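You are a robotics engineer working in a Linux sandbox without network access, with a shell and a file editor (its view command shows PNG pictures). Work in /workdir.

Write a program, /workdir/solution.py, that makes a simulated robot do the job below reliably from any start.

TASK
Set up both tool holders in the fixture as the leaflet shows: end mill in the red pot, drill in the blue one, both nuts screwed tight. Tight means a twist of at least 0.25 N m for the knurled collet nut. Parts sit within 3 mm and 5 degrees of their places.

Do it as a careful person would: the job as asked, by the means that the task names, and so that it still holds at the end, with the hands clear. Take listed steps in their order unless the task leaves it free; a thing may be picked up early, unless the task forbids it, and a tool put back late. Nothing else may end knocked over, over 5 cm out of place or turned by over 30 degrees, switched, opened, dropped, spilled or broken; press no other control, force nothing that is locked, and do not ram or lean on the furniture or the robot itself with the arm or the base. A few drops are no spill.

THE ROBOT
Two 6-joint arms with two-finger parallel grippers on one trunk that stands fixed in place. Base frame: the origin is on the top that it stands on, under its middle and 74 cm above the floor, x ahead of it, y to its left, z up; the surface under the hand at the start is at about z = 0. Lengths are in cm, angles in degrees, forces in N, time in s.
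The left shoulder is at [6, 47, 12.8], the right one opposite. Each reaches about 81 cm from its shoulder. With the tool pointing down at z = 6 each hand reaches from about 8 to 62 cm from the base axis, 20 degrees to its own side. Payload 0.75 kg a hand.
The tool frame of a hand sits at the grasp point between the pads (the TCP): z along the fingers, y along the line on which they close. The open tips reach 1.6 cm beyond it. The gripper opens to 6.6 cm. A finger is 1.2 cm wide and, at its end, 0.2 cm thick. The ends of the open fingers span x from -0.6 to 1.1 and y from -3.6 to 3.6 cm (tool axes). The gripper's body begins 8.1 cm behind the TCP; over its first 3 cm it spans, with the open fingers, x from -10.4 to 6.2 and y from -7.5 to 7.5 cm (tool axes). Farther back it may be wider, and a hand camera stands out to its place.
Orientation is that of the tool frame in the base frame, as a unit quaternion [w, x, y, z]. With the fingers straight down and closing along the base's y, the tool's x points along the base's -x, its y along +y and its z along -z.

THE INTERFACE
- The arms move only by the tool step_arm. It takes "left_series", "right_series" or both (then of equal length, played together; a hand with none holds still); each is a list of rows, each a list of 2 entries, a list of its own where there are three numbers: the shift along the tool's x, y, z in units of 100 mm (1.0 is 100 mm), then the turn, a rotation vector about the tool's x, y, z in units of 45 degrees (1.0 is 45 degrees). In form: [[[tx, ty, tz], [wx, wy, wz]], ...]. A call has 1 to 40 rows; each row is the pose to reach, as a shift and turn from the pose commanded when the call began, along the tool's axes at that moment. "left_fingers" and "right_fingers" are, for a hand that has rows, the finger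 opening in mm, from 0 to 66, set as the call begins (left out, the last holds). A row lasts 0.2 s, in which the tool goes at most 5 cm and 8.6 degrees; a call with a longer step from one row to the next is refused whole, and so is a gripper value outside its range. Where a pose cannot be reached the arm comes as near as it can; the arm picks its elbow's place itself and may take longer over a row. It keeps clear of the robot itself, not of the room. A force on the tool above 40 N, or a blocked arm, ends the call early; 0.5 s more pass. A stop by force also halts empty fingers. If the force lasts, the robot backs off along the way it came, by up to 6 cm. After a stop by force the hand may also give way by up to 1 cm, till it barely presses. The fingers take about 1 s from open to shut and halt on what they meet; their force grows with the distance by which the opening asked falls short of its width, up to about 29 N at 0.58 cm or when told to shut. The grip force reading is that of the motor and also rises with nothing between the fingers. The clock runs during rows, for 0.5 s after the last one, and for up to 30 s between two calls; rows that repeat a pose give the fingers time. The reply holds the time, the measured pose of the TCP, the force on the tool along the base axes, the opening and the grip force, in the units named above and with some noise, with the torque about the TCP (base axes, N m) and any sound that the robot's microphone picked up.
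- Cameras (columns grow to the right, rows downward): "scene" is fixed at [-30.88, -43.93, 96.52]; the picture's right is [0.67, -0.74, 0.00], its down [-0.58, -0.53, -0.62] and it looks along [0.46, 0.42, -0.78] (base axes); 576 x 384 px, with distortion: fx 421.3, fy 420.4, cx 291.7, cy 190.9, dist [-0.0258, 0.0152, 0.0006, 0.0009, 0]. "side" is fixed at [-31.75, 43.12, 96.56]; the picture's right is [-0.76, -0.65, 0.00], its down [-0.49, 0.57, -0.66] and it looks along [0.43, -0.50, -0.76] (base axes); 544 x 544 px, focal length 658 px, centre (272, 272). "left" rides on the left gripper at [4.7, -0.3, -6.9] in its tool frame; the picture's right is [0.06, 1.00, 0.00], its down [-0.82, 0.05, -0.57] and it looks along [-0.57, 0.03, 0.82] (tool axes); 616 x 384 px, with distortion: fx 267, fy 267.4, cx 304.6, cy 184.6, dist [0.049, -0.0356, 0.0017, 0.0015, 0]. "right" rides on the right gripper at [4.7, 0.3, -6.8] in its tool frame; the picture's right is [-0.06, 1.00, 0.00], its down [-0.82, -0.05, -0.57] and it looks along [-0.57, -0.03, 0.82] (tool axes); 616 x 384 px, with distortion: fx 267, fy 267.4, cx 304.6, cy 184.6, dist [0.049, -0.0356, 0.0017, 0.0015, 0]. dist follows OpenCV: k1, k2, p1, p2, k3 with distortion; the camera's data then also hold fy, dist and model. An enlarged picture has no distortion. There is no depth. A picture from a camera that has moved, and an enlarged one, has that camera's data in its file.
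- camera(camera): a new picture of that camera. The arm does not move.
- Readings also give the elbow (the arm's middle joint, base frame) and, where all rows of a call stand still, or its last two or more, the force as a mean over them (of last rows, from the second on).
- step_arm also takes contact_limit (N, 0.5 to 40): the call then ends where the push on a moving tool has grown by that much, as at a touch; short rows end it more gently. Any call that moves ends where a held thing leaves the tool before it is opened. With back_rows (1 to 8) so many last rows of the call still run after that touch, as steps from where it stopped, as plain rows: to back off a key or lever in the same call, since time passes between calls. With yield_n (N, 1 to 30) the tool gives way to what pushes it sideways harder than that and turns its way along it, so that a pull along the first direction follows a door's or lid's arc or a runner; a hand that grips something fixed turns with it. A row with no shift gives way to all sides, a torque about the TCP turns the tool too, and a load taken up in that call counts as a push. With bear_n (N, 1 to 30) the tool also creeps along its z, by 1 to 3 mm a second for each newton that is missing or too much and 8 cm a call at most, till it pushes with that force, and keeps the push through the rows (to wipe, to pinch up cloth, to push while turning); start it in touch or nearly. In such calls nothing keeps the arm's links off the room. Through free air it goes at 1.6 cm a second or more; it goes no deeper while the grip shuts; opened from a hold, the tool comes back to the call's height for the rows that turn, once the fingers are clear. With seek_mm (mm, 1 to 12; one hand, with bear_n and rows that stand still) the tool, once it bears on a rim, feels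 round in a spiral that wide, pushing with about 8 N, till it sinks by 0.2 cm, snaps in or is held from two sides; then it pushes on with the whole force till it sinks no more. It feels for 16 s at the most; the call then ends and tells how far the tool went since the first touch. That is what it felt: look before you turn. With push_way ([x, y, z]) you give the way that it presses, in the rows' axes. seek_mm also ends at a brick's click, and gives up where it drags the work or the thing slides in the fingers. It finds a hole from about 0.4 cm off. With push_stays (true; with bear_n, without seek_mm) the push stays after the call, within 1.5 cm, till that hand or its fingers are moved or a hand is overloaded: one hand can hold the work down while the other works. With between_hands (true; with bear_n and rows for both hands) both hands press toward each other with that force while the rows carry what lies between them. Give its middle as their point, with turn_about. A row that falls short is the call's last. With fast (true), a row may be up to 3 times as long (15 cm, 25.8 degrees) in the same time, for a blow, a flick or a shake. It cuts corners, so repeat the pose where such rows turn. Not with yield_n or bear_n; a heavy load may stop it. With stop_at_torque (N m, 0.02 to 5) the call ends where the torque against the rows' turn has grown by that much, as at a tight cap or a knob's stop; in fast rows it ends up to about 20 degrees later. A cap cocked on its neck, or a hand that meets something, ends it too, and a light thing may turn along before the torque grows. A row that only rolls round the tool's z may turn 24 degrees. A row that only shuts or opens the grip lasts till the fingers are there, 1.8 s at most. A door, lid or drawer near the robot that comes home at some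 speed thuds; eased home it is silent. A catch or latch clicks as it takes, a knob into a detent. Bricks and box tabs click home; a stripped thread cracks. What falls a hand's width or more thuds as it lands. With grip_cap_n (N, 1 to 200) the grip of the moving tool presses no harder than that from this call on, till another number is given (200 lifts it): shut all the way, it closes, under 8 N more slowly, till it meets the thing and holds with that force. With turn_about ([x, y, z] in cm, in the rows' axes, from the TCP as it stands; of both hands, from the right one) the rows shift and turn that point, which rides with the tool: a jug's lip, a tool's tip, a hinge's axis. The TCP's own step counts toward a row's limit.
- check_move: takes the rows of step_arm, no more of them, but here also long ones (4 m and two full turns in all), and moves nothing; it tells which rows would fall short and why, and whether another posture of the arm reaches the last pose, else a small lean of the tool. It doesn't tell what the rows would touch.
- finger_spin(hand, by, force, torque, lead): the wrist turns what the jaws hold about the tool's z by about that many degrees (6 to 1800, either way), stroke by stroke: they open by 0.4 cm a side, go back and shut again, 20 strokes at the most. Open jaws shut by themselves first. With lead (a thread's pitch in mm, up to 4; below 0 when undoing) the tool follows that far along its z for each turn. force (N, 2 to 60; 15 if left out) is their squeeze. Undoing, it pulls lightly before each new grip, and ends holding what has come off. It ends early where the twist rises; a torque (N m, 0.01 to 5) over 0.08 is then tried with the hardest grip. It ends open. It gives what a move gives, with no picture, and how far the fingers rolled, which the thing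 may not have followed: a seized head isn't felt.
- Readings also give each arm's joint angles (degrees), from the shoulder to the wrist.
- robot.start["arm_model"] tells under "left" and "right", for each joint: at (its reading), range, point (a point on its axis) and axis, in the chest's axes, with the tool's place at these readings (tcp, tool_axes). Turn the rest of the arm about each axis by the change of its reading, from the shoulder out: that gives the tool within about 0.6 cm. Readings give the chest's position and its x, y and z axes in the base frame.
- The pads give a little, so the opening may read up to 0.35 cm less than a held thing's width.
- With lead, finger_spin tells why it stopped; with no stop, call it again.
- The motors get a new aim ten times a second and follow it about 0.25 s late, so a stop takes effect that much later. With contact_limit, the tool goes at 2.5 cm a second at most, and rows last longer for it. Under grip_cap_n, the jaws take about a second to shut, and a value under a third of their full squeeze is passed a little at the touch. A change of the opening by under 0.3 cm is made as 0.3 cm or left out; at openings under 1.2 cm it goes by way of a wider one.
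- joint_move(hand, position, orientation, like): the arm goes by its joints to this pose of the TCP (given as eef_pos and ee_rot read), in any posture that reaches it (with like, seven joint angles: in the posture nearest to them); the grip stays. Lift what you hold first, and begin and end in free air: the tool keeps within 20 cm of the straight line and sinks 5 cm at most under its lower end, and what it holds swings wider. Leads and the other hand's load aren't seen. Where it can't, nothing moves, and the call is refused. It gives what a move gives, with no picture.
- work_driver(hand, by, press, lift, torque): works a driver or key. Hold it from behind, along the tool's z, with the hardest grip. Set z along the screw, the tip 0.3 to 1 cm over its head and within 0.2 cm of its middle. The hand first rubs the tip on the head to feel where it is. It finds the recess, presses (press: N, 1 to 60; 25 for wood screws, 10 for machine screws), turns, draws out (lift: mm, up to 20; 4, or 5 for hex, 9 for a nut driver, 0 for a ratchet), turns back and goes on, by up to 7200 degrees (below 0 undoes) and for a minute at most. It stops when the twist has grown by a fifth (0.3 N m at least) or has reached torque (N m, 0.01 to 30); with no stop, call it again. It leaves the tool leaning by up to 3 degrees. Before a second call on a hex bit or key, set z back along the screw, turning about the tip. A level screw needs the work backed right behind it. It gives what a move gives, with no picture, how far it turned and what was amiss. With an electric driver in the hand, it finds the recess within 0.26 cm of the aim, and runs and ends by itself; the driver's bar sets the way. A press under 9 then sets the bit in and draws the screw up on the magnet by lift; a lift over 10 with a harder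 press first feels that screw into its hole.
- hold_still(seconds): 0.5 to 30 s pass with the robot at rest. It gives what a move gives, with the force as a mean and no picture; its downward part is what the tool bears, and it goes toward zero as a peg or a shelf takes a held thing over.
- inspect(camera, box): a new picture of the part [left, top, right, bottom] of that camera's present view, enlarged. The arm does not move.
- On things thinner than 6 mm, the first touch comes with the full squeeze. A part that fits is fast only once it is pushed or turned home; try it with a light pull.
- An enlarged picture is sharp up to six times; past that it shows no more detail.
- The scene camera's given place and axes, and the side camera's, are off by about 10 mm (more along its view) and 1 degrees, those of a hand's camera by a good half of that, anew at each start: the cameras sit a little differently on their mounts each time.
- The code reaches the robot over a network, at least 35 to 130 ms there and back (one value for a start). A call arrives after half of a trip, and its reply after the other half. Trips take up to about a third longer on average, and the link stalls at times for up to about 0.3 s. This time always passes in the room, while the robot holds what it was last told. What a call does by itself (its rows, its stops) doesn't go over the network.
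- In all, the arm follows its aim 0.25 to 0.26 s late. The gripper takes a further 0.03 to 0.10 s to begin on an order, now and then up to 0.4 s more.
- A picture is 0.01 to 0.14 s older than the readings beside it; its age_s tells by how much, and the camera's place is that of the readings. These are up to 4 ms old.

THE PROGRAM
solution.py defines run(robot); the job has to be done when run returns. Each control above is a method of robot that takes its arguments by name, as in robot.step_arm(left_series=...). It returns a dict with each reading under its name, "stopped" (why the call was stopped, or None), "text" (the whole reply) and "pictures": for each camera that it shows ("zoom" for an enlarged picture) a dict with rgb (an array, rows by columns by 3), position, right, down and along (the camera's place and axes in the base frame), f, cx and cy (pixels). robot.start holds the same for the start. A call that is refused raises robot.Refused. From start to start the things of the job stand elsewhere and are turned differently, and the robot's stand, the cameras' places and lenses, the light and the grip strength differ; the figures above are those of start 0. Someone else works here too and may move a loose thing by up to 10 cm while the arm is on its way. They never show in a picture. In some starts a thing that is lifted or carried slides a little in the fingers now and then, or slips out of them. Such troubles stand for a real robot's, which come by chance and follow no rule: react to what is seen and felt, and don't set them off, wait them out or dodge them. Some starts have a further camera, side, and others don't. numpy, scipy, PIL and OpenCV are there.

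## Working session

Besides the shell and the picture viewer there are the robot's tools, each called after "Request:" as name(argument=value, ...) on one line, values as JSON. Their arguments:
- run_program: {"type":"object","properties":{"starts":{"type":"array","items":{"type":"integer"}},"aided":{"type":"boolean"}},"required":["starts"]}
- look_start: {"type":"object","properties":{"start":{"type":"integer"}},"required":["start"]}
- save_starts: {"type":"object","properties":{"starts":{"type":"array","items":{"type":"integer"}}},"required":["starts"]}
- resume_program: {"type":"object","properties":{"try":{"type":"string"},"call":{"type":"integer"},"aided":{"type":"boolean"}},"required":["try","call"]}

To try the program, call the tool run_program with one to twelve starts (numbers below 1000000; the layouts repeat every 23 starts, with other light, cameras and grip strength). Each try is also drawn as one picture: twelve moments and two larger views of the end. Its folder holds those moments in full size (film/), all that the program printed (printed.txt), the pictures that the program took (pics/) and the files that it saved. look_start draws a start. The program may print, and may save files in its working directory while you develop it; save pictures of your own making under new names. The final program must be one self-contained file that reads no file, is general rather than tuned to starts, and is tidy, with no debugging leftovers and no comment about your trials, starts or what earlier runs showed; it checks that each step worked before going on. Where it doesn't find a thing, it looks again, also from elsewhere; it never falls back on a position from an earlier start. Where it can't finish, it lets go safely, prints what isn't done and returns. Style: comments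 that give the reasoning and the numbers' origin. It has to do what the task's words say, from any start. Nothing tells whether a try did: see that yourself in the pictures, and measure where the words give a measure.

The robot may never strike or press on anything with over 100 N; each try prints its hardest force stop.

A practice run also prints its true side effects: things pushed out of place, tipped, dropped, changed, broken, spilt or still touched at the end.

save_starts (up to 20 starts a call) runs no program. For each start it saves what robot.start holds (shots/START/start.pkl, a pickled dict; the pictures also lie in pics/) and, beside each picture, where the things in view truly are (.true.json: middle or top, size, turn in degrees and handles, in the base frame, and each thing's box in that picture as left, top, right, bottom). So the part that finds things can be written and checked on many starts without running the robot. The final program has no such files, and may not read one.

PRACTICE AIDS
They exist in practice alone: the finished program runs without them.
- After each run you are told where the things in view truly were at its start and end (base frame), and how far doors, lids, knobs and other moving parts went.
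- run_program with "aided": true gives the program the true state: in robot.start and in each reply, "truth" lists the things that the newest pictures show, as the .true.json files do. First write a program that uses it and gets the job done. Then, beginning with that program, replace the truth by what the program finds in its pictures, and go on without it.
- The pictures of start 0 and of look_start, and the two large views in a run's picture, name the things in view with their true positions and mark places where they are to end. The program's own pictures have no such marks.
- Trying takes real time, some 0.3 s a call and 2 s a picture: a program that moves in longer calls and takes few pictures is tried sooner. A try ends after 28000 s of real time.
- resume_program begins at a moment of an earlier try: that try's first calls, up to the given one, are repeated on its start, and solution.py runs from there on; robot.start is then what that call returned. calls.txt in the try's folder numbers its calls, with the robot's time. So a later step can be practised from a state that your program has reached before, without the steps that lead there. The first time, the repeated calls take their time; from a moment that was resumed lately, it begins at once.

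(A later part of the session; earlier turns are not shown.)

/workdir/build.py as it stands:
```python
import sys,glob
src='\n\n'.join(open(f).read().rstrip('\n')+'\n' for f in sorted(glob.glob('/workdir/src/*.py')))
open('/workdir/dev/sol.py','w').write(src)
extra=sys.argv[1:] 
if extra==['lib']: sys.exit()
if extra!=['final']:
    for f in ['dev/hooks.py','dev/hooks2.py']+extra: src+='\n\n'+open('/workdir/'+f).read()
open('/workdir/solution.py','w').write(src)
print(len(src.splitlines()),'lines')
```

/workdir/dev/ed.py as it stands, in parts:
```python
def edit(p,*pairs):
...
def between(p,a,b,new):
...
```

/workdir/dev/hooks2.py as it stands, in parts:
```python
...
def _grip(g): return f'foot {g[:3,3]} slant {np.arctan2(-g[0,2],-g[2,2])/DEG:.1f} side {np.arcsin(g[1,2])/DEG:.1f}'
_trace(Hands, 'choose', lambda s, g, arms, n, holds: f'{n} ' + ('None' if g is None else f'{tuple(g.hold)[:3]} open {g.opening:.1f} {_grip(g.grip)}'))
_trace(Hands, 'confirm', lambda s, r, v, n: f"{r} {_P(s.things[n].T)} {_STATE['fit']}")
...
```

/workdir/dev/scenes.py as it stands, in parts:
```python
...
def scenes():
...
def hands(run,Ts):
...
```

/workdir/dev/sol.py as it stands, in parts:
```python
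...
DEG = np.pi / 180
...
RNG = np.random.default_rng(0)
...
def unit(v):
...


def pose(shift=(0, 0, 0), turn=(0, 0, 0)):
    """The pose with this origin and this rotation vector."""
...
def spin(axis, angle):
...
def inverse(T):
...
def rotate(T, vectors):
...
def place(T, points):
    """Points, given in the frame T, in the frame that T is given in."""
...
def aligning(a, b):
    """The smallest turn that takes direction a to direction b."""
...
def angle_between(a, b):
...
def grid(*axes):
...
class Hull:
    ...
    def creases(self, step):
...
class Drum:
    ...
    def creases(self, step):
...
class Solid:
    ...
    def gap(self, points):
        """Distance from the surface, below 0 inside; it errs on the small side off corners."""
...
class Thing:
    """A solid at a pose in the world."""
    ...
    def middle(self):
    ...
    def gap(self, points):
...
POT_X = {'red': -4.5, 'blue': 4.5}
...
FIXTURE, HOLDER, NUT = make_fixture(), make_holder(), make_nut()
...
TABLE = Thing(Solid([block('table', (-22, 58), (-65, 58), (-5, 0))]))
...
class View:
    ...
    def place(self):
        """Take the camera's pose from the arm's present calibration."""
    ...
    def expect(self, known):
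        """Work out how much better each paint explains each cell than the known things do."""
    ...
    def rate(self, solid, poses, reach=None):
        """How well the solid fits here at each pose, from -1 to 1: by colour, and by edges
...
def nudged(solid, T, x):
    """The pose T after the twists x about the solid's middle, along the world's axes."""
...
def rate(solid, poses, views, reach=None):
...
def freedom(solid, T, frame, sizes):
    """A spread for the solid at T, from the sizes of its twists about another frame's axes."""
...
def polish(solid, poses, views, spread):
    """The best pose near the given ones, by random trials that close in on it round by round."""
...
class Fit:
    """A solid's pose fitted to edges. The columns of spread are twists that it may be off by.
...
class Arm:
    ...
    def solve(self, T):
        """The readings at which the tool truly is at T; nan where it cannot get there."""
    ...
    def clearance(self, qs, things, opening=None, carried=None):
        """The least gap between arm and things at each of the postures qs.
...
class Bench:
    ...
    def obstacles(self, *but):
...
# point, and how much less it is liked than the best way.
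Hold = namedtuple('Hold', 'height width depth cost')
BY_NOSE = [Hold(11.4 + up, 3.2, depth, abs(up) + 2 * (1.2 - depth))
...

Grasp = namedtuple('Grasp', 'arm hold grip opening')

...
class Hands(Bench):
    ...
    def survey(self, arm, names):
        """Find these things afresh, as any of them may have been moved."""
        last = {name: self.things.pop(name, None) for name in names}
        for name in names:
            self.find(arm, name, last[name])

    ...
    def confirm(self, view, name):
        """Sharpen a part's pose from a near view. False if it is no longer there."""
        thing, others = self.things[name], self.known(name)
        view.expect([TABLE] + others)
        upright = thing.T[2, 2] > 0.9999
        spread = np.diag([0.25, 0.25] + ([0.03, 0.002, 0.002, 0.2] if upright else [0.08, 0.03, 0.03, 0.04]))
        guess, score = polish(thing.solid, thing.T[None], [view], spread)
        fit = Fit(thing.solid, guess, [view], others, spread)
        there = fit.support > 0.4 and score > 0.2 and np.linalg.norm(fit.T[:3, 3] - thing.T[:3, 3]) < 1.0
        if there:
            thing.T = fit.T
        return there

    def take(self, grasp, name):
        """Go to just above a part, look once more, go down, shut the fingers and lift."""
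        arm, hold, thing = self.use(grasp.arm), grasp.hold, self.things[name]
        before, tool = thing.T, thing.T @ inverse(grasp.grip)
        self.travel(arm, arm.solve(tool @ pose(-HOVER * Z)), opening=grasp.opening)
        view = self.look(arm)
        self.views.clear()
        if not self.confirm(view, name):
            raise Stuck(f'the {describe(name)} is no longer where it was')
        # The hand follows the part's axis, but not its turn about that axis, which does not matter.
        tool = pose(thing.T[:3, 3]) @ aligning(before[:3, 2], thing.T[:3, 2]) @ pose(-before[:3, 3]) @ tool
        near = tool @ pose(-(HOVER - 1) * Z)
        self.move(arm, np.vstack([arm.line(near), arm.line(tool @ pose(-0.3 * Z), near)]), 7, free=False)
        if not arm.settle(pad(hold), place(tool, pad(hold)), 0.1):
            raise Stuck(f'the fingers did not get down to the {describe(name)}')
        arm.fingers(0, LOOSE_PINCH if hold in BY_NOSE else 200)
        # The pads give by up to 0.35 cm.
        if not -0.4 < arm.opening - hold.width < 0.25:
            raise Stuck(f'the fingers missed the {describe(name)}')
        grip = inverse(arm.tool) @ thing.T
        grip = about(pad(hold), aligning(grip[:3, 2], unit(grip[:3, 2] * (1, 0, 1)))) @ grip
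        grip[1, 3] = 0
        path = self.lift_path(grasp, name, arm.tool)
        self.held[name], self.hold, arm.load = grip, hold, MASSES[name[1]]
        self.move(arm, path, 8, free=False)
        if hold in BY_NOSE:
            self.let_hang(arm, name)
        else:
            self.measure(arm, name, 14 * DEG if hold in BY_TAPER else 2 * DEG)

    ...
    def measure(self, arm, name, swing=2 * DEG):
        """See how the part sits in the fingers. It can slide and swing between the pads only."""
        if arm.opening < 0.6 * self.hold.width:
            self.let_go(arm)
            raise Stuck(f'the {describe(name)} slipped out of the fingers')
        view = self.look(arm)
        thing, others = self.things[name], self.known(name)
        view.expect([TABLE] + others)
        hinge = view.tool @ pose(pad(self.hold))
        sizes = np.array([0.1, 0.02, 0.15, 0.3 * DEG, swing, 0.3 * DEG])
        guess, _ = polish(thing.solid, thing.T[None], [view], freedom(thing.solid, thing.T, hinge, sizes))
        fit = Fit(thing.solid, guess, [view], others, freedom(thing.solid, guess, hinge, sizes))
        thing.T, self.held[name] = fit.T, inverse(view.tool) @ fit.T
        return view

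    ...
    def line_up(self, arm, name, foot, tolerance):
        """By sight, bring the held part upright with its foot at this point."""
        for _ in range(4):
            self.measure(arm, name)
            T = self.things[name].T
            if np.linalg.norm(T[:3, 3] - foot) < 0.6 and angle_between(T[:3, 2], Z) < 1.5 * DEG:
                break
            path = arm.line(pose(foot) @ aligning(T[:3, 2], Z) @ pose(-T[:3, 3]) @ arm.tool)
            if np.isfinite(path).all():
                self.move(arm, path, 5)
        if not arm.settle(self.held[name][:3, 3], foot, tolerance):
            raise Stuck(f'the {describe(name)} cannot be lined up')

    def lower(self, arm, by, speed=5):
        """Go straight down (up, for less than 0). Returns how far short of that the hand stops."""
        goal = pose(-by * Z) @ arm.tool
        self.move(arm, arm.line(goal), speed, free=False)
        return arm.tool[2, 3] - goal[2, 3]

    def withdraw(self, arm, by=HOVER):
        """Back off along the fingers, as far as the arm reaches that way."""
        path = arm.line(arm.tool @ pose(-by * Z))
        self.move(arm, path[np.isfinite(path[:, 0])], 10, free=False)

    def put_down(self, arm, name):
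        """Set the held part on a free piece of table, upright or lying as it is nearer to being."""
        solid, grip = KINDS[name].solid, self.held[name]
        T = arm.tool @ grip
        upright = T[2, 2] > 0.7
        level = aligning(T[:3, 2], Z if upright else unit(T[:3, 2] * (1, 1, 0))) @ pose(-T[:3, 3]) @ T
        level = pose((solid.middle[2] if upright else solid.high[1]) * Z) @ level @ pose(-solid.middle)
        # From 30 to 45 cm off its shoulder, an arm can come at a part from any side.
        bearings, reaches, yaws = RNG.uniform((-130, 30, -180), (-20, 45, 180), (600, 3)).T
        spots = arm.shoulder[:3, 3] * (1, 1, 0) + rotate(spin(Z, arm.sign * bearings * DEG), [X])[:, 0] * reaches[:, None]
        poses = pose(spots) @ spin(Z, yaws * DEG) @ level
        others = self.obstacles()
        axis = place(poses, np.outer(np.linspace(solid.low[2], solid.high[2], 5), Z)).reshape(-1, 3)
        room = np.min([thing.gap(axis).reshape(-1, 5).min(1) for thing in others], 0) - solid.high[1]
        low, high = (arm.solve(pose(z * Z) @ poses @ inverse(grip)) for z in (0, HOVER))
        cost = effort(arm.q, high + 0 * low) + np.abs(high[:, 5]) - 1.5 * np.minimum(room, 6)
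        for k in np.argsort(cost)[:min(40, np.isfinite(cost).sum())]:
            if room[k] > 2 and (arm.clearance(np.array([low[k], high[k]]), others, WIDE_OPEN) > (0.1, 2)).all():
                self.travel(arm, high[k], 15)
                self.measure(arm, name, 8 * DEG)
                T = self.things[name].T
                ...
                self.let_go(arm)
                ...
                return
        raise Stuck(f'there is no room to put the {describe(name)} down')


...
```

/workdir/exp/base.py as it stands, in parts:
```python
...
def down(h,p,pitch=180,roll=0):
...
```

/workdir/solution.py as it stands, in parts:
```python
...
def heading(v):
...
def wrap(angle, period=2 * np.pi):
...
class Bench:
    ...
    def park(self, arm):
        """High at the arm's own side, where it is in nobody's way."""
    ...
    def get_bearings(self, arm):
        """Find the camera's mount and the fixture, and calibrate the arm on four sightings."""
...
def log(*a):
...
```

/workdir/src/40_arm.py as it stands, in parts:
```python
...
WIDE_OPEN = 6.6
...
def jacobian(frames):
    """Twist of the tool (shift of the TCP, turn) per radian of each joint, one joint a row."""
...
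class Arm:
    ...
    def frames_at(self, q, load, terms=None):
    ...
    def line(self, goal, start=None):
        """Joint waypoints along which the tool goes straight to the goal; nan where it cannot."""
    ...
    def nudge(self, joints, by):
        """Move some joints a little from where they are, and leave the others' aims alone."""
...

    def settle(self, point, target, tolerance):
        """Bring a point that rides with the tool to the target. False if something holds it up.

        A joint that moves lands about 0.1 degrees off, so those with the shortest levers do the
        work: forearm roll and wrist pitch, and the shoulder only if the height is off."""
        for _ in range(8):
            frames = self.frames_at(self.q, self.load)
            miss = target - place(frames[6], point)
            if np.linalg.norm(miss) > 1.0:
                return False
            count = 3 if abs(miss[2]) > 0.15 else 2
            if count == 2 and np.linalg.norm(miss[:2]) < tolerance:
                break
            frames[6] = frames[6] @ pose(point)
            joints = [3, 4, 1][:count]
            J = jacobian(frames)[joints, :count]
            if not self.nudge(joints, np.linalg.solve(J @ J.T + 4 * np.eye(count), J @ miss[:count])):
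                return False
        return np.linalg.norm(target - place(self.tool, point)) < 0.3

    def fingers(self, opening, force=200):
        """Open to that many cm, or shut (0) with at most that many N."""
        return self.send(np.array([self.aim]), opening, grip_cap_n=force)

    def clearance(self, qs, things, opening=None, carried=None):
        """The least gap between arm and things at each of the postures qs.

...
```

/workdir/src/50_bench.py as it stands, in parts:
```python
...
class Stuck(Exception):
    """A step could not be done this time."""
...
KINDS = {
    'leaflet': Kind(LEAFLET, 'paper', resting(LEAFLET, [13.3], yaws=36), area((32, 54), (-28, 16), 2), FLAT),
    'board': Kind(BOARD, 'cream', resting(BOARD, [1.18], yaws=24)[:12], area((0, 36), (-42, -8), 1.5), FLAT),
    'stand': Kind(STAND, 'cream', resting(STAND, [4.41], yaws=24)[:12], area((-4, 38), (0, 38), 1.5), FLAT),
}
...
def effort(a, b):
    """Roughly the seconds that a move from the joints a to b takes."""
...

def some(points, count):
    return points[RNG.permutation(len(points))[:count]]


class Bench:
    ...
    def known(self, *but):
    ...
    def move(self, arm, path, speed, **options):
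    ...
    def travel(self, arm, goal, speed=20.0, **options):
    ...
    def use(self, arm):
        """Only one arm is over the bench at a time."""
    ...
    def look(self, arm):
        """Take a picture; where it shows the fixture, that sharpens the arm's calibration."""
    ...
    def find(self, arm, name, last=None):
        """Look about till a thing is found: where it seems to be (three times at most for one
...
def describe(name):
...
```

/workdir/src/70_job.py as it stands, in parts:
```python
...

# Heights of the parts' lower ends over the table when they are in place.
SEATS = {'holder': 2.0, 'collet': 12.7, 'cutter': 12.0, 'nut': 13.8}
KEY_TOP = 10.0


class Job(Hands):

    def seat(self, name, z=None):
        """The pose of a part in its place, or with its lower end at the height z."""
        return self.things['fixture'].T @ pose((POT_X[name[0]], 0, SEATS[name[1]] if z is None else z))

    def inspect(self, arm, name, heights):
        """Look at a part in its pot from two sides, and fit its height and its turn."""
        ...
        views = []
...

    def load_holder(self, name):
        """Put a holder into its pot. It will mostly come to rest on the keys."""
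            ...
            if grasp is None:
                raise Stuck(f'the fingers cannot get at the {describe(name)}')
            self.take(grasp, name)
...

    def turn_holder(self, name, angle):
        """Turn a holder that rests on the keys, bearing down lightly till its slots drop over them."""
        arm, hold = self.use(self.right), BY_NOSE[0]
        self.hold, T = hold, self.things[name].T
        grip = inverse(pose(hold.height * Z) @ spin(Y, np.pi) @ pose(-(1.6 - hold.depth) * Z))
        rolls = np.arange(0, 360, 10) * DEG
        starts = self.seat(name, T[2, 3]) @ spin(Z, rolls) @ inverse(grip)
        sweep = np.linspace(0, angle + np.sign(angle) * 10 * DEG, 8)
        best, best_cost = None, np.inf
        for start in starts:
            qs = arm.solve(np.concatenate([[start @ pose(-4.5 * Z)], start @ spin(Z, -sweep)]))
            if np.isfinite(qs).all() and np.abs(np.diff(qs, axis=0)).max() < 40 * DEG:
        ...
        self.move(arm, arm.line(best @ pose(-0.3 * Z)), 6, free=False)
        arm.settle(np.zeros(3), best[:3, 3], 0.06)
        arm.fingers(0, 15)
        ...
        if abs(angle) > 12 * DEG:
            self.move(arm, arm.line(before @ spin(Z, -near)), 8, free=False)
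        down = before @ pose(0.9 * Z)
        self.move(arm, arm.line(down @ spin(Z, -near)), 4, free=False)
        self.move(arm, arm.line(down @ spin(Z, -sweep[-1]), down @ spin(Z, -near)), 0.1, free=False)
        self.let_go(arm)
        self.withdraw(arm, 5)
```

View /workdir/v/a.png

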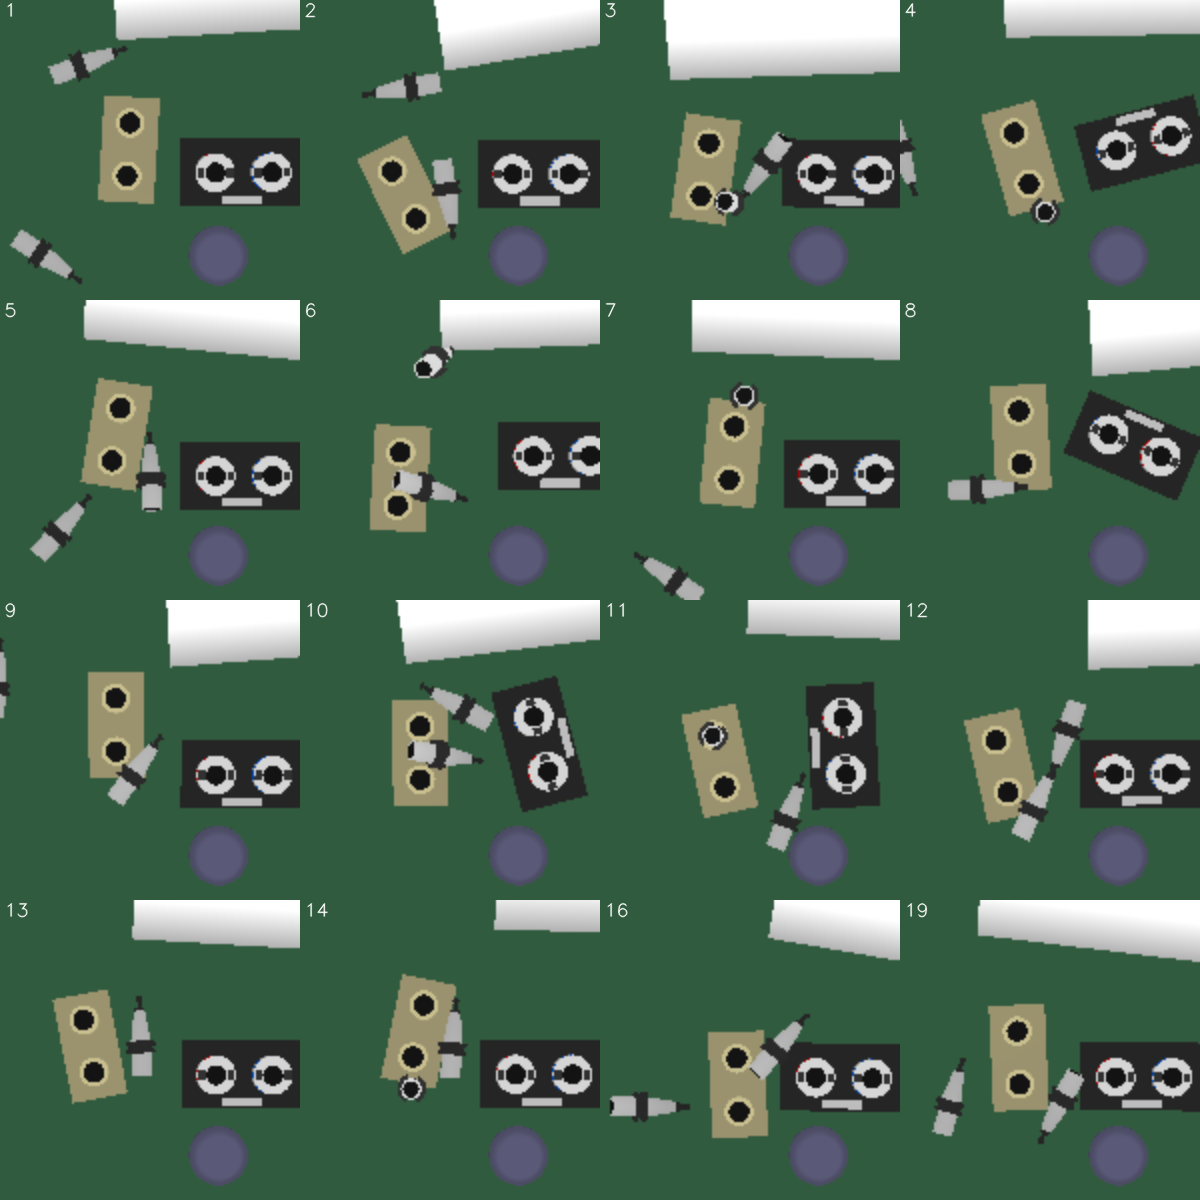

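```bash
cd /workdir/dev && cat > t15.py <<'E'
from scenes import *
HS=[Hold(8.2,4.6,1.0,0),Hold(8.2,4.6,0.5,0),Hold(6.1,3.0,1.2,0),Hold(6.3,3.0,0.5,0),Hold(5.4,2.8,0.6,0),Hold(10.35,3.2,1.2,0),Hold(10.2,3.2,0.5,0),Hold(11,3.2,0.6,0),Hold(12,3.2,0.6,0)]
def hands_(h,turn,s): return pose(h.height*Z)@spin(Z,turn)@spin(Y,np.pi-s)@pose(-np.array([.35,0,1.6-h.depth]))
print([tuple(x)[::2] for x in HS])
turn,sl=grid(np.arange(0,360,6)*DEG,np.arange(-120,121,10)*DEG).T
for s,(run,Ts) in scenes().items():
    h=hands(run,Ts); a=h.left
    for nm in [k for k in h.things if k[1]=='holder']:
        T=h.things[nm].T; n=[]
        if T[2,2]>.85: continue
        for H in HS:
            tools=T@hands_(H,turn,sl); lo,hi=a.solve(tools),a.solve(tools@pose(-6*Z)); ok=np.isfinite(lo+hi).all(1)&(tools[:,2,2]<-.6)
            ok[ok]=a.clearance(lo[ok],[h.things[nm]],H.width+.3)>0
            g=np.minimum(a.clearance(lo[ok],h.obstacles(nm),H.width+.6),a.clearance(hi[ok],h.obstacles(nm),H.width+.6)-.5) if ok.any() else np.array([-9])
            n.append(g.max())
        print('%2d'%s,f"t{angle_between(T[:3,2],Z)/DEG:4.0f}",' '.join('%5.1f'%k for k in n))
E
python3 t15.py
```

```text
[(8.2, 1.0), (8.2, 0.5), (6.1, 1.2), (6.3, 0.5), (5.4, 0.6), (10.35, 1.2), (10.2, 0.5), (11, 0.6), (12, 0.6)]
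 1 t  90   0.9   1.4   0.5   1.2   1.2   0.7   1.4   1.3   1.3
 1 t  91   0.9   1.3   0.7   1.4   1.3   0.1   0.5   1.1   1.2
 2 t  90   0.2   0.4  -0.7  -0.3  -0.2   0.4   0.7   0.8   1.0
 2 t  90   1.0   1.5   0.9   1.6   1.5   0.5   1.2   1.3   1.3
 3 t  76  -0.0  -0.0  -1.5  -1.5  -0.8   0.5   0.9   0.7   0.9
 4 t  90   1.0   1.4   0.3   0.7   0.8   0.8   1.4   1.3   1.4
 5 t  75   0.2   0.4  -0.4   0.3   0.1   0.8   1.1   1.3   1.7
 5 t  90   0.8   1.0   0.5   1.2   1.0   0.4   0.8   1.0   1.1
 6 t  65   0.4   0.7  -0.2   1.0   1.2  -0.6  -0.2  -0.5  -0.8
 7 t  89   0.9   1.4   0.3   0.9   1.3   0.8   1.5   1.4   1.4
 8 t  97   0.9   1.1   0.5   0.9   0.7  -0.3   0.2   0.6   0.6
 9 t  90  -0.3  -0.0  -0.7  -0.3  -0.2   1.4   1.7   2.0   2.0
 9 t  91   0.8   1.3   0.7   1.4   1.3   0.3   0.7   1.2   1.2
10 t  94   0.4   0.8   0.2   0.3   0.3   0.5   0.8   0.7   0.5
10 t  65  -0.1   0.1  -0.5   0.7   0.8  -1.1  -0.9  -1.0  -0.4
11 t  90  -0.3  -0.1   0.0   0.3   0.8  -0.3   0.2   0.1   0.1
12 t  89   0.3   0.7   0.3   0.6   0.8   0.4   1.4   1.3   1.5
12 t  90  -0.2   0.1  -0.3  -0.2   0.0   1.1   1.5   1.9   2.0
13 t  90   0.6   0.9   1.0   1.4   1.4   0.5   0.7   0.9   0.8
14 t  89   0.1   0.2   0.1   0.2   0.5  -0.2  -0.1   0.1   0.1
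16 t  83   0.2   0.6   0.6   1.2   1.2  -0.6  -0.4  -0.2  -0.6
16 t  76   0.8   1.3   0.3   1.0   0.7   1.3   1.3   1.6   1.8
19 t  83   0.0   0.2  -0.1   0.5   0.3  -0.1   0.0   0.2   0.1
19 t  90   0.9   1.2   0.4   0.8   0.7   0.7   1.3   1.2   1.2
```

```bash
cd /workdir && cat > src/60_hands.py <<'E'
# ---------------------------------------------------------------------------------------------
# Taking parts up, carrying them and putting them down.
# ---------------------------------------------------------------------------------------------

# A way to hold a part: the height on it, its width there, how far the fingertips go past that
# point, and how much less it is liked than the best way. A holder is held by its flange, which
# is at its centre of mass: anywhere else its weight would turn it between the pads.
Hold = namedtuple('Hold', 'height width depth cost')
HOLDS = {(colour, part): holds for colour, shank in (('red', 1.2), ('blue', 0.8)) for part, holds in (
    ('holder', [Hold(8.2, 4.6, 1.0, 0), Hold(8.2, 4.6, 0.6, 1)]),
    ('collet', [Hold(2.75, 2.53, 0.5, 0)]),
    ('cutter', [Hold(6.2, shank, 1.0, 0), Hold(6.2, shank, 0.1, 1)]),
    ('nut', [Hold(1.4, 4.12, 0.9, 0)]))}
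# These only serve to move a part into the open.
SPARE_HOLDS = {'holder': [Hold(6.1, 3.0, 0.7, 2), Hold(5.5, 2.8, 0.6, 4), Hold(10.3, 3.2, 0.7, 3)]}
MASSES = {'holder': 0.45, 'collet': 0.05, 'cutter': 0.05, 'nut': 0.1}  # kg, from steel's density
HOVER = 7.0  # From this far off, the fingertips clear every part by 3 cm and the camera sees it.

# Heights of a part's lower end over the table: lined up over its place, and when it is let go.
APPROACH = {'holder': (11.2, 3.1), 'collet': (15.9, 13.2), 'cutter': (17.0, 13.0), 'nut': (21.5, 14.9)}

Grasp = namedtuple('Grasp', 'arm hold grip opening')


def pad(hold):
    """The point in the tool's frame where the middle of the pads meets the part."""
    return np.array([0.35, 0, 1.6 - hold.depth])


def grip_for(hold, slant, turn=0.0):
    """A part's pose in the tool's frame, pinched across its axis. At slant 0 the fingers come
    from its top end, at 90 degrees from the side; turn is about its own axis."""
    return pose(pad(hold)) @ spin(Y, slant - np.pi) @ spin(Z, turn) @ pose(-hold.height * Z)


def about(point, turn):
    return pose(point) @ turn @ pose(-point)


class Hands(Bench):
    """grasp says how the part in the hand was taken."""
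    grasp = None

    def survey(self, arm, names):
        """Find these things afresh, as any of them may have been moved."""
        last = {name: self.things.pop(name, None) for name in names}
        for name in names:
            self.find(arm, name, last[name])

    def over_pot(self, name, z):
        """The pose of a part on its pot's axis, with its lower end at the height z."""
        return self.things['fixture'].T @ pose((POT_X[name[0]], 0, z))

    # -- planning -----------------------------------------------------------------------------

    def posture(self, arm, name, hold, grip):
        """Joints that hold a part upright over its pot, from which it can go straight down into
        it, with their cost. The part may face any way. None and inf if there are none."""
        top, bottom = APPROACH[name[1]]
        tools = self.over_pot(name, 0) @ spin(Z, np.arange(0, 360, 5) * DEG) @ inverse(grip)
        # The first is a centimetre too high, to have some reach in hand for corrections.
        beyond, high, near, low = (arm.solve(pose(z * Z) @ tools) for z in (top + 1, top, bottom + 0.7, bottom))
        swing = np.abs(high - low).max(1)
        good = np.flatnonzero(np.isfinite(beyond + near).all(1) & (swing < 40 * DEG))
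        if not len(good):
            return None, np.inf
        gaps = arm.clearance(near[good], self.obstacles(name), hold.width + 1.0)
        # Bent wrists and elbows are the more exact, and roll joints should not be near their ends.
        cost = (0.5 * np.abs(high[good][:, [3, 5]]).sum(1) + 2 * swing[good] - 2 * np.minimum(gaps, 1.5)
                - 2 * np.minimum(high[good][:, [2, 4]], 1).sum(1) + np.where(gaps < 0.5, np.inf, 7))
        return (high[good[cost.argmin()]], cost.min()) if np.isfinite(cost.min()) else (None, np.inf)

    def grasps(self, arm, name, T, holds, slants):
        """The clear ways to pinch a part at T, best first. slants gives each slant's cost."""
        part, others = Thing(KINDS[name].solid, T), self.obstacles(name)
        turn, slant = grid(np.arange(0, 360, 6) * DEG, list(slants)).T
        options = []
        for hold in holds:
            grips = grip_for(hold, slant, turn)
            tools = T @ inverse(grips)
            # Steep fingers are safest, and those that close level lift nothing as they shut.
            cost = (hold.cost + np.tile(list(slants.values()), 60) + np.abs(arm.solve(tools)[:, 5]) / 3
                    + angle_between(tools[:, :3, 2], -Z) / (25 * DEG) + np.abs(tools[:, 2, 1]) * 4)
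            for spare, extra in ((2.0, 0), (1.2, 0.6), (0.6, 1.5)):
                options += [(cost[k] + extra, min(hold.width + spare, WIDE_OPEN), hold, grips[k])
                            for k in np.flatnonzero((tools[:, 2, 2] < -0.5) & np.isfinite(cost))]
        options.sort(key=lambda option: option[0])
        for first in range(0, len(options), 600):
            batch, found = options[first:first + 600], []
            for opening, hold in {option[1:3] for option in batch}:
                costs, grips = map(np.array, zip(*[(o[0], o[3]) for o in batch if o[1:3] == (opening, hold)]))
                low, near, high = (arm.solve(T @ inverse(grips) @ pose(-back * Z)) for back in (0, 0.8, HOVER))
                room = arm.clearance(near, others, opening)
                clear = (room > 0.2) & (np.abs(high - low).max(1) < 40 * DEG)
                for qs, things, gape, least in ((low, others, opening, 0.1), (high, others, opening, 1.2),
                                                (low, [part], hold.width + 0.3, 0.1)):
                    if clear.any():
                        clear[clear] = arm.clearance(qs[clear], things, gape) > least
                costs += 4 * np.maximum(1 - room, 0)
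                found += [(costs[k], Grasp(arm, hold, grips[k], opening)) for k in np.flatnonzero(clear)]
            yield from (grasp for _, grasp in sorted(found, key=lambda item: item[0])[:20])

    def lift_path(self, grasp, name, T):
        """Joint waypoints that raise a part from T till it is 1.5 cm clear of everything, or None.
        Near the wall lamp or the end of its reach, the arm may have to tilt the hand as it rises."""
        arm, others, tool = grasp.arm, self.obstacles(name), T @ inverse(grasp.grip)
        rises = np.outer(np.arange(1, 16), Z)
        skin = place(pose(rises) @ T, KINDS[name].solid.creases[::3, :3])
        gaps = np.min([thing.gap(skin.reshape(-1, 3)).reshape(len(rises), -1).min(1) for thing in others], 0)
        rises = rises[:max(3, 1 + np.argmax(np.r_[gaps[:-1] > 1.5, True]))]
        point = place(tool, pad(grasp.hold))
        sideways = np.cross(Z, unit(point - arm.shoulder[:3, 3]))
        for tilt in (0, 15, -15) if gaps[1] > 0.5 else (0,):
            turns = spin(sideways, tilt * DEG * np.linspace(0, 1, len(rises)))
            qs = arm.solve(pose(rises) @ about(point, turns) @ tool)
            if np.isfinite(qs).all() and np.abs(np.diff(qs, axis=0)).max() < 12 * DEG:
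                if (arm.clearance(qs, others, grasp.hold.width) > np.minimum(0.1 * rises[:, 2], 1)).all():
                    return qs
        return None

    def choose(self, name, T, direct):
        """The best grasp of the nearer arm that has one, for a part at T, or None.

        The part keeps its slant in the hand, so with direct the hand must be able to take on that
        slant at the pot. Under 40 degrees a finger could sink into one of a holder's slots."""
        holds = HOLDS[name] + ([] if direct else SPARE_HOLDS.get(name[1], []))
        for arm in sorted((self.left, self.right), key=lambda arm: -arm.sign * T[1, 3]):
            slants = {}
            for slant in np.arange(-120, 121, 10) * DEG:
                cost = 0 if abs(slant) > 35 * DEG or name[1] != 'holder' else np.inf
                if direct and cost == 0:
                    cost = np.inf if abs(slant) > 75 * DEG else self.slant_cost(arm, name, slant)
                if np.isfinite(cost):
                    slants[slant] = cost
            for grasp in self.grasps(arm, name, T, holds, slants) if slants else ():
                if self.lift_path(grasp, name, T) is not None:
                    return grasp
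        return None

    def slant_cost(self, arm, name, slant):
        """How awkward a slant is at the pot. Small parts show best in the hand at 0 or above."""
        hold = HOLDS[name][0]
        cost = self.posture(arm, name, hold, grip_for(hold, slant))[1] / 2 + abs(slant) / (25 * DEG)
        return cost + (slant > 0 if name[1] == 'holder' else slant < 0)

    # -- taking up ----------------------------------------------------------------------------

    def confirm(self, view, name):
        """Sharpen a part's pose from a near view. False if it is no longer there."""
        thing, others = self.things[name], self.known(name)
        view.expect([TABLE] + others)
        upright = thing.T[2, 2] > 0.9999
        spread = np.diag([0.25, 0.25] + ([0.03, 0.002, 0.002, 0.2] if upright else [0.08, 0.03, 0.03, 0.04]))
        guess, score = polish(thing.solid, thing.T @ turns_of(thing.solid), [view], spread)
        fit = Fit(thing.solid, guess, [view], others, spread)
        there = fit.support > 0.4 and score > 0.2 and np.linalg.norm(fit.T[:3, 3] - thing.T[:3, 3]) < 1.0
        if there:
            thing.T = fit.T
        return there

    def take(self, grasp, name):
        """Go to just above a part, look once more, go down, shut the fingers and lift."""
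        arm, hold, thing = self.use(grasp.arm), grasp.hold, self.things[name]
        before, tool = thing.T, thing.T @ inverse(grasp.grip)
        self.travel(arm, arm.solve(tool @ pose(-HOVER * Z)), opening=grasp.opening)
        view = self.look(arm)
        self.views.clear()
        if not self.confirm(view, name):
            raise Stuck(f'the {describe(name)} is no longer where it was')
        # The hand follows the part's axis, but not its turn about that axis, which does not matter.
        tool = pose(thing.T[:3, 3]) @ aligning(before[:3, 2], thing.T[:3, 2]) @ pose(-before[:3, 3]) @ tool
        near = tool @ pose(-(HOVER - 1) * Z)
        self.move(arm, np.vstack([arm.line(near), arm.line(tool @ pose(-0.2 * Z), near)]), 7, free=False)
        if not arm.settle(pad(hold), place(tool, pad(hold)), 0.1):
            raise Stuck(f'the fingers did not get down to the {describe(name)}')
        arm.fingers(0)
        # The pads give by up to 0.35 cm, and across its slots a flange is 0.3 cm narrower.
        if not hold.width - 0.75 < arm.opening < 2 * thing.solid.high[1] + 0.25 or arm.opening < 0.3:
            raise Stuck(f'the fingers missed the {describe(name)}')
        # The pads centre the part and square it to themselves.
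        grip = inverse(arm.tool) @ thing.T
        grip = about(pad(hold), aligning(grip[:3, 2], unit(grip[:3, 2] * (1, 0, 1)))) @ grip
        grip[1, 3] = 0
        path = self.lift_path(grasp._replace(grip=grip), name, arm.tool @ grip)
        self.held[name], self.grasp, arm.load = grip, grasp, MASSES[name[1]]
        self.move(arm, self.lift_path(grasp, name, before) if path is None else path, 8, free=False)
        self.measure(arm, name)

    # -- in the hand --------------------------------------------------------------------------

    def measure(self, arm, name):
        """See how the part sits in the fingers. It can slide and swing between the pads only, and
        mostly does neither; so a wide search has to do clearly better than a narrow one."""
        if arm.opening < 0.5 * self.grasp.hold.width:
            self.let_go(arm)
            raise Stuck(f'the {describe(name)} slipped out of the fingers')
        view = self.look(arm)
        thing, others = self.things[name], self.known(name)
        view.expect([TABLE] + others)
        hinge, fits = view.tool @ pose(pad(self.grasp.hold)), []
        narrow, wide = (freedom(thing.solid, thing.T, hinge, np.array([slide, 0.03, slide, 0.01, swing, 0.01]))
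                        for slide, swing in ((0.12, 2 * DEG), (0.5, 20 * DEG)))
        turned = thing.T @ turns_of(thing.solid)
        trials = nudged(thing.solid, np.resize(turned, (4000, 4, 4)), RNG.normal(size=(4000, 6)) @ wide.T)
        for poses, bonus in ((turned, 0.05), (trials[np.argsort(-view.rate(thing.solid, trials, 12))[:12]], 0)):
            guess, score = polish(thing.solid, poses, [view], narrow)
            fit = Fit(thing.solid, guess, [view], others, narrow)
            fits.append((fit.support + score + bonus, fit))
        fit = max(fits, key=lambda item: item[0])[1]
        thing.T, self.held[name] = fit.T, inverse(view.tool) @ fit.T
        return view

    def let_go(self, arm):
        self.held.clear()
        self.views.clear()
        arm.fingers(min(self.grasp.hold.width + 1.0, WIDE_OPEN))
        arm.load = 0.0

    def line_up(self, arm, name, foot, tolerance):
        """By sight, bring the held part upright with its foot at this point."""
        for _ in range(4):
            self.measure(arm, name)
            T = self.things[name].T
            if np.linalg.norm(T[:3, 3] - foot) < 0.6 and angle_between(T[:3, 2], Z) < 1.5 * DEG:
                break
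            path = arm.line(pose(foot) @ aligning(T[:3, 2], Z) @ pose(-T[:3, 3]) @ arm.tool)
            if np.isfinite(path).all():
                self.move(arm, path, 5)
        if not arm.settle(self.held[name][:3, 3], foot, tolerance):
            raise Stuck(f'the {describe(name)} cannot be lined up')

    def lower(self, arm, by, speed=5):
        """Go straight down (up, for less than 0). Returns how far short of that the hand stops."""
        goal = pose(-by * Z) @ arm.tool
        self.move(arm, arm.line(goal), speed, free=False)
        return arm.tool[2, 3] - goal[2, 3]

    def withdraw(self, arm, by=HOVER):
        """Back off along the fingers, as far as the arm reaches that way."""
        path = arm.line(arm.tool @ pose(-by * Z))
        self.move(arm, path[np.isfinite(path[:, 0])], 10, free=False)

    def put_down(self, arm, name):
        """Set the held part on a free piece of table, so that it is easily taken up again.

        It goes down upright or lying, as it is nearer to being; a holder or a cutter always lying."""
        solid, grip = KINDS[name].solid, self.held[name]
        T = arm.tool @ grip
        upright = abs(T[2, 2]) > 0.7 and name[1] in ('collet', 'nut')
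        axis = Z * np.sign(T[2, 2]) if upright else unit(T[:3, 2] * (1, 1, 0) - 0.01 * arm.tool[:3, 2] * (1, 1, 0))
        level = aligning(T[:3, 2], axis) @ pose(-T[:3, 3]) @ T
        level = pose((solid.middle[2] if upright else solid.high[1]) * Z) @ level @ pose(-solid.middle)
        # From 28 to 45 cm off its shoulder, an arm can come at a part from any side.
        bearings, reaches, yaws = RNG.uniform((-130, 28, -180), (10, 45, 180), (1500, 3)).T
        outward = rotate(spin(Z, arm.sign * bearings * DEG), [X])[:, 0]
        poses = pose(arm.shoulder[:3, 3] * (1, 1, 0) + outward * reaches[:, None]) @ spin(Z, yaws * DEG) @ level
        others = self.obstacles()
        # A lying part is best taken from its top end, so that end should face the arm and be free.
        axis = place(poses, np.outer(np.linspace(0, solid.high[2] + 6 * (not upright), 6), Z)).reshape(-1, 3)
        room = np.min([thing.gap(axis).reshape(len(poses), -1).min(1) for thing in others], 0) - solid.high[1]
        room = np.minimum(room, poses[:, 0, 3] + 8)
        low, high = (arm.solve(pose(z * Z) @ poses @ inverse(grip)) for z in (0, HOVER))
        cost = (0.5 * effort(arm.q, high + 0 * low) + 0.5 * np.abs(high[:, 5]) - np.minimum(room, 7)
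                + (poses[:, :3, 2] * outward).sum(1))
        for k in np.argsort(cost)[:min(40, np.isfinite(cost).sum())]:
            if room[k] > 2 and (arm.clearance(np.array([low[k], high[k]]), others, WIDE_OPEN) > (0.0, 2)).all():
                self.travel(arm, high[k], 15)
                self.measure(arm, name)
                self.set_down(arm, name, poses[k])
                return
        raise Stuck(f'there is no room to put the {describe(name)} down')

    def set_down(self, arm, name, T):
        """Lower the held part till it lies as in T. If it has swung in the fingers, the end that
        touches the table first stays there while the hand goes on along an arc."""
        thing, point = self.things[name], place(arm.tool, pad(self.grasp.hold))
        skin = place(thing.T, thing.solid.creases[:, :3])
        lowest = skin[skin[:, 2].argmin()]
        lever, height = point - lowest, place(T, self.grasp.hold.height * Z)[2]
        heights = np.linspace(max(lever[2], height), height, 6) + 0.1
        run = np.sqrt(np.maximum(lever @ lever - heights ** 2, 0)) - np.linalg.norm(lever[:2])
        shifts = np.outer(np.maximum(run, 0), unit(lever * (1, 1, 0))) + np.outer(heights - point[2], Z)
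        self.move(arm, np.vstack([arm.line(pose(shifts[0]) @ arm.tool), arm.solve(pose(shifts) @ arm.tool)]), 6, free=False)
        thing.T = pose(shifts[-1] * (1, 1, 0)) @ T
        self.let_go(arm)
        self.withdraw(arm)

    def fetch(self, name):
        """Take a part so that it can be put in its place, if need be by way of the open table."""
        for _ in range(3):
            grasp = self.choose(name, self.things[name].T, True)
            if grasp is not None:
                self.take(grasp, name)
                return grasp.arm
            grasp = self.choose(name, self.things[name].T, False)
            if grasp is None:
                break
            self.take(grasp, name)
            self.put_down(grasp.arm, name)
            self.survey(grasp.arm, [name])
        raise Stuck(f'the fingers cannot get at the {describe(name)}')
E
python3 - <<'E'
import sys; sys.path.insert(0,'dev')
from ed import *
between('src/40_arm.py','    def settle(','    def fingers(','''    def settle(self, point, target, tolerance):
        """Bring a point that rides with the tool to the target. False if something holds it up.

        Each joint that moves lands about 0.1 degrees off, so the set of joints is chosen that
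        leaves the least miss with that counted in. Height matters less than the other two ways,
        and a degree of tilt counts as 0.7 mm."""
        weights = np.array([1, 1, 0.4, 4, 4, 4])
        for _ in range(8):
            frames = self.frames_at(self.q, self.load)
            miss = np.r_[target - place(frames[6], point), 0, 0, 0]
            if np.linalg.norm(miss) > 1.0:
                return False
            if np.linalg.norm(miss * weights) < tolerance:
                break
            frames[6] = frames[6] @ pose(point)
            options = []
            for chosen in list(product((False, True), repeat=6))[1:]:
                J = jacobian(frames)[list(chosen)] * weights
                by = np.linalg.solve(J @ J.T + np.eye(len(J)), J @ (miss * weights))
                left = ((by @ J - miss * weights) ** 2).sum() + ((J * 0.1 * DEG) ** 2).sum()
                options.append((left, list(chosen), by))
            if not self.nudge(*min(options, key=lambda option: option[0])[1:]):
                return False
        return np.linalg.norm(target - place(self.tool, point)) < 0.35

''')
edit('src/50_bench.py','def some(points, count):','''def turns_of(solid):
    """The turns about its own axis at which a part looks different."""
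    return spin(Z, np.arange(0, 180, 10 if solid is HOLDER else 180) * DEG)


def some(points, count):''')
between('src/70_job.py','# Heights of the parts','    def inspect(','''# Heights of the parts' lower ends over the table when they are in place.
SEATS = {'holder': 2.0, 'collet': 12.7, 'cutter': 12.0, 'nut': 13.8}
BY_NOSE = Hold(11.6, 3.2, 1.2, 0)


class Job(Hands):

    def seat(self, name, z=None):
        return self.over_pot(name, SEATS[name[1]] if z is None else z)

''')
between('src/70_job.py','    def load_holder(','    def turn_holder(','''    def bring(self, name, tolerance):
        """Fetch a part and line it up over its pot."""
        arm = self.fetch(name)
        q = self.posture(arm, name, self.grasp.hold, self.held[name])[0]
        if q is None:
            raise Stuck(f'the {describe(name)} cannot be held over its pot')
        self.travel(arm, q, 15)
        self.line_up(arm, name, self.over_pot(name, APPROACH[name[1]][0])[:3, 3], tolerance)
        return arm

    def load_holder(self, name):
        """Put a holder into its pot. It will mostly come to rest on the keys."""
        arm, rest = self.bring(name, 0.15), APPROACH['holder'][1]
        if self.lower(arm, 4) > 0.7:
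            raise Stuck(f'the {describe(name)} missed its pot')
        self.lower(arm, (arm.tool @ self.held[name])[2, 3] - rest)
        self.let_go(arm)
        self.things[name].T = self.seat(name, rest)
        self.withdraw(arm, 6)

''')
edit('src/70_job.py','''        arm, hold = self.use(self.right), BY_NOSE[0]
        self.hold, T = hold, self.things[name].T
        grip = inverse(pose(hold.height * Z) @ spin(Y, np.pi) @ pose(-(1.6 - hold.depth) * Z))
''','''        arm, hold, T = self.use(self.right), BY_NOSE, self.things[name].T
        grip = grip_for(hold, 0)
        self.grasp = Grasp(arm, hold, grip, 4.6)
''','''        best, best_cost = None, np.inf
        for start in starts:
            qs = arm.solve(np.concatenate([[start @ pose(-4.5 * Z)], start @ spin(Z, -sweep)]))''','''        best, best_cost, axis = None, np.inf, T[:3, 3]
        for start in starts:
            qs = arm.solve(np.concatenate([[start @ pose(-4.5 * Z)], about(axis, spin(Z, sweep)) @ start]))''',
'''arm.settle(np.zeros(3), best[:3, 3], 0.06)''','''arm.settle(pad(hold), place(best, pad(hold)), 0.06)''',
'''arm.line(before @ spin(Z, -near))''','''arm.line(about(axis, spin(Z, near)) @ before)''',
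'''        down = before @ pose(0.9 * Z)
        self.move(arm, arm.line(down @ spin(Z, -near)), 4, free=False)
        self.move(arm, arm.line(down @ spin(Z, -sweep[-1]), down @ spin(Z, -near)), 0.1, free=False)
''','''        down, end = about(axis, spin(Z, np.array([near, sweep[-1]]))) @ pose(-0.9 * Z) @ before
        self.move(arm, arm.line(down), 4, free=False)
        self.move(arm, arm.line(end, down), 0.1, free=False)
''')
edit('dev/hooks2.py',"lambda s, g, arms, n, holds: f'{n} ' + (","lambda s, g, n, T, d: f'{n} {d} ' + (", "f'{tuple(g.hold)[:3]} open","f'{g.arm.side} {tuple(g.hold)[:3]} open")
E
cat > dev/t11.py <<'E'
from scenes import *
for s,(run,Ts) in scenes().items():
    h=hands(run,Ts)
    for n in [k for k in h.things if k[1]=='holder']:
        T=h.things[n].T; t0=time.time(); d='D'
        g=h.choose(n,T,True); x='NONE'
        if not g: g=h.choose(n,T,False); d='R'
        if g:
            tool=T@inverse(g.grip); x=f"{d}{g.arm.side[0]} {tuple(g.hold)[:3:2]} s{np.arctan2(-g.grip[0,2],-g.grip[2,2])/DEG:.0f} o{g.opening-g.hold.width:.1f} t{angle_between(tool[:3,2],-Z)/DEG:.0f} g{g.arm.clearance(g.arm.solve(tool@pose(-.8*Z))[None],h.obstacles(n),g.opening)[0]:.1f}"
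        print(s,n[0],x,round(time.time()-t0,1),end=' | ')
    print()
E
python3 build.py lib; cd dev; python3 t11.py 2>&1 | grep -v Warn
```

```text
1 red Dl (8.2, 0.6) s-70 o2.0 t23 g1.2 0.5 | 1 blue Rl (8.2, 1.0) s-110 o2.0 t19 g1.6 0.8 | 
2 red Rl (8.2, 0.6) s80 o0.6 t10 g0.5 1.4 | 2 blue Dl (8.2, 0.6) s70 o1.2 t31 g0.9 0.6 | 
3 red Dl (8.2, 0.6) s-40 o2.0 t33 g1.0 0.6 | 3 blue Rl (10.3, 0.7) s80 o1.2 t11 g0.7 2.3 | 
4 red Dl (8.2, 1.0) s-40 o2.0 t40 g1.5 0.6 | 4 blue Dl (8.2, 1.0) s-50 o2.0 t40 g1.5 0.8 | 
5 red Dl (8.2, 0.6) s-50 o1.2 t26 g0.8 0.6 | 5 blue Dl (8.2, 0.6) s-70 o2.0 t27 g0.9 0.6 | 
6 red Dl (8.2, 1.0) s-70 o2.0 t23 g0.5 0.5 | 6 blue Dl (8.2, 1.0) s-40 o2.0 t14 g1.3 0.7 | 
7 red Dl (8.2, 1.0) s40 o2.0 t40 g1.1 0.6 | 7 blue Dl (8.2, 1.0) s70 o2.0 t19 g1.6 0.6 | 
8 red Rl (8.2, 1.0) s-100 o2.0 t12 g1.2 1.0 | 
9 red Rl (10.3, 0.7) s-80 o2.0 t10 g0.4 1.5 | 9 blue Rl (8.2, 1.0) s-100 o2.0 t11 g1.4 1.5 | 
10 red Dl (8.2, 0.6) s-70 o1.2 t29 g0.3 0.7 | 10 blue Rl (5.5, 0.6) s80 o2.0 t15 g1.3 2.6 | 
11 red Rl (6.1, 0.7) s-100 o2.0 t16 g0.8 1.6 | 11 blue Dl (8.2, 1.0) s-40 o2.0 t40 g1.0 0.9 | 
12 red Dl (8.2, 0.6) s-70 o2.0 t27 g1.0 0.6 | 12 blue Rl (10.3, 0.7) s70 o2.0 t20 g0.9 1.6 | 
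13 red Rl (8.2, 1.0) s-100 o2.0 t12 g0.9 1.3 | 
14 red Rl (8.2, 0.6) s110 o0.6 t23 g0.3 2.1 | 14 blue Dl (8.2, 1.0) s-40 o2.0 t40 g2.1 0.7 | 
16 red Rl (8.2, 1.0) s-90 o0.6 t18 g0.9 1.8 | 16 blue Rl (8.2, 1.0) s100 o2.0 t26 g1.5 1.5 | 
19 red Rl (6.1, 0.7) s-120 o2.0 t37 g0.9 2.3 | 19 blue Dl (8.2, 1.0) s-40 o2.0 t50 g1.3 0.8 | 
```

```bash
cd /workdir && cat > dev/x_hold.py <<'E'
@wrap_run
def run(robot):
    b=Job(robot)
    b.get_bearings(b.use(b.right)); b.get_bearings(b.use(b.left))
    b.survey(b.left,('leaflet','stand',('red','holder'),('blue','holder')))
    cols=sorted(POT_X,key=lambda c:-np.linalg.norm(b.seat((c,'holder'))[:3,3]-b.left.shoulder[:3,3]))
    first,second=[(c,'holder') for c in cols]
    if b.choose(first,b.things[first].T,True) is None: b.things[first],b.things[second]=b.things[second],b.things[first]
    for n in (first,second):
        for k in range(3):
            try: b.load_holder(n); break
            except Stuck as e:
                log('STUCK',e)
                if b.held: raise
                b.left.fingers(6.6); b.survey(b.left,[n])
    b.use(b.right); b.survey(b.right,['board'])
    for n in (first,second):
        for k in range(3):
            fit=b.inspect(b.right,n,(1.6,3.2))
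            if fit.T[2,3]<2.35: break
            b.turn_holder(n,-wrap(heading((inverse(b.seat(n))@fit.T)[:3,0]),np.pi))
    b.park(b.right)
E
python3 build.py dev/x_hold.py && python3 -m pyflakes solution.py 2>/dev/null | head
```

```text
1927 lines
```

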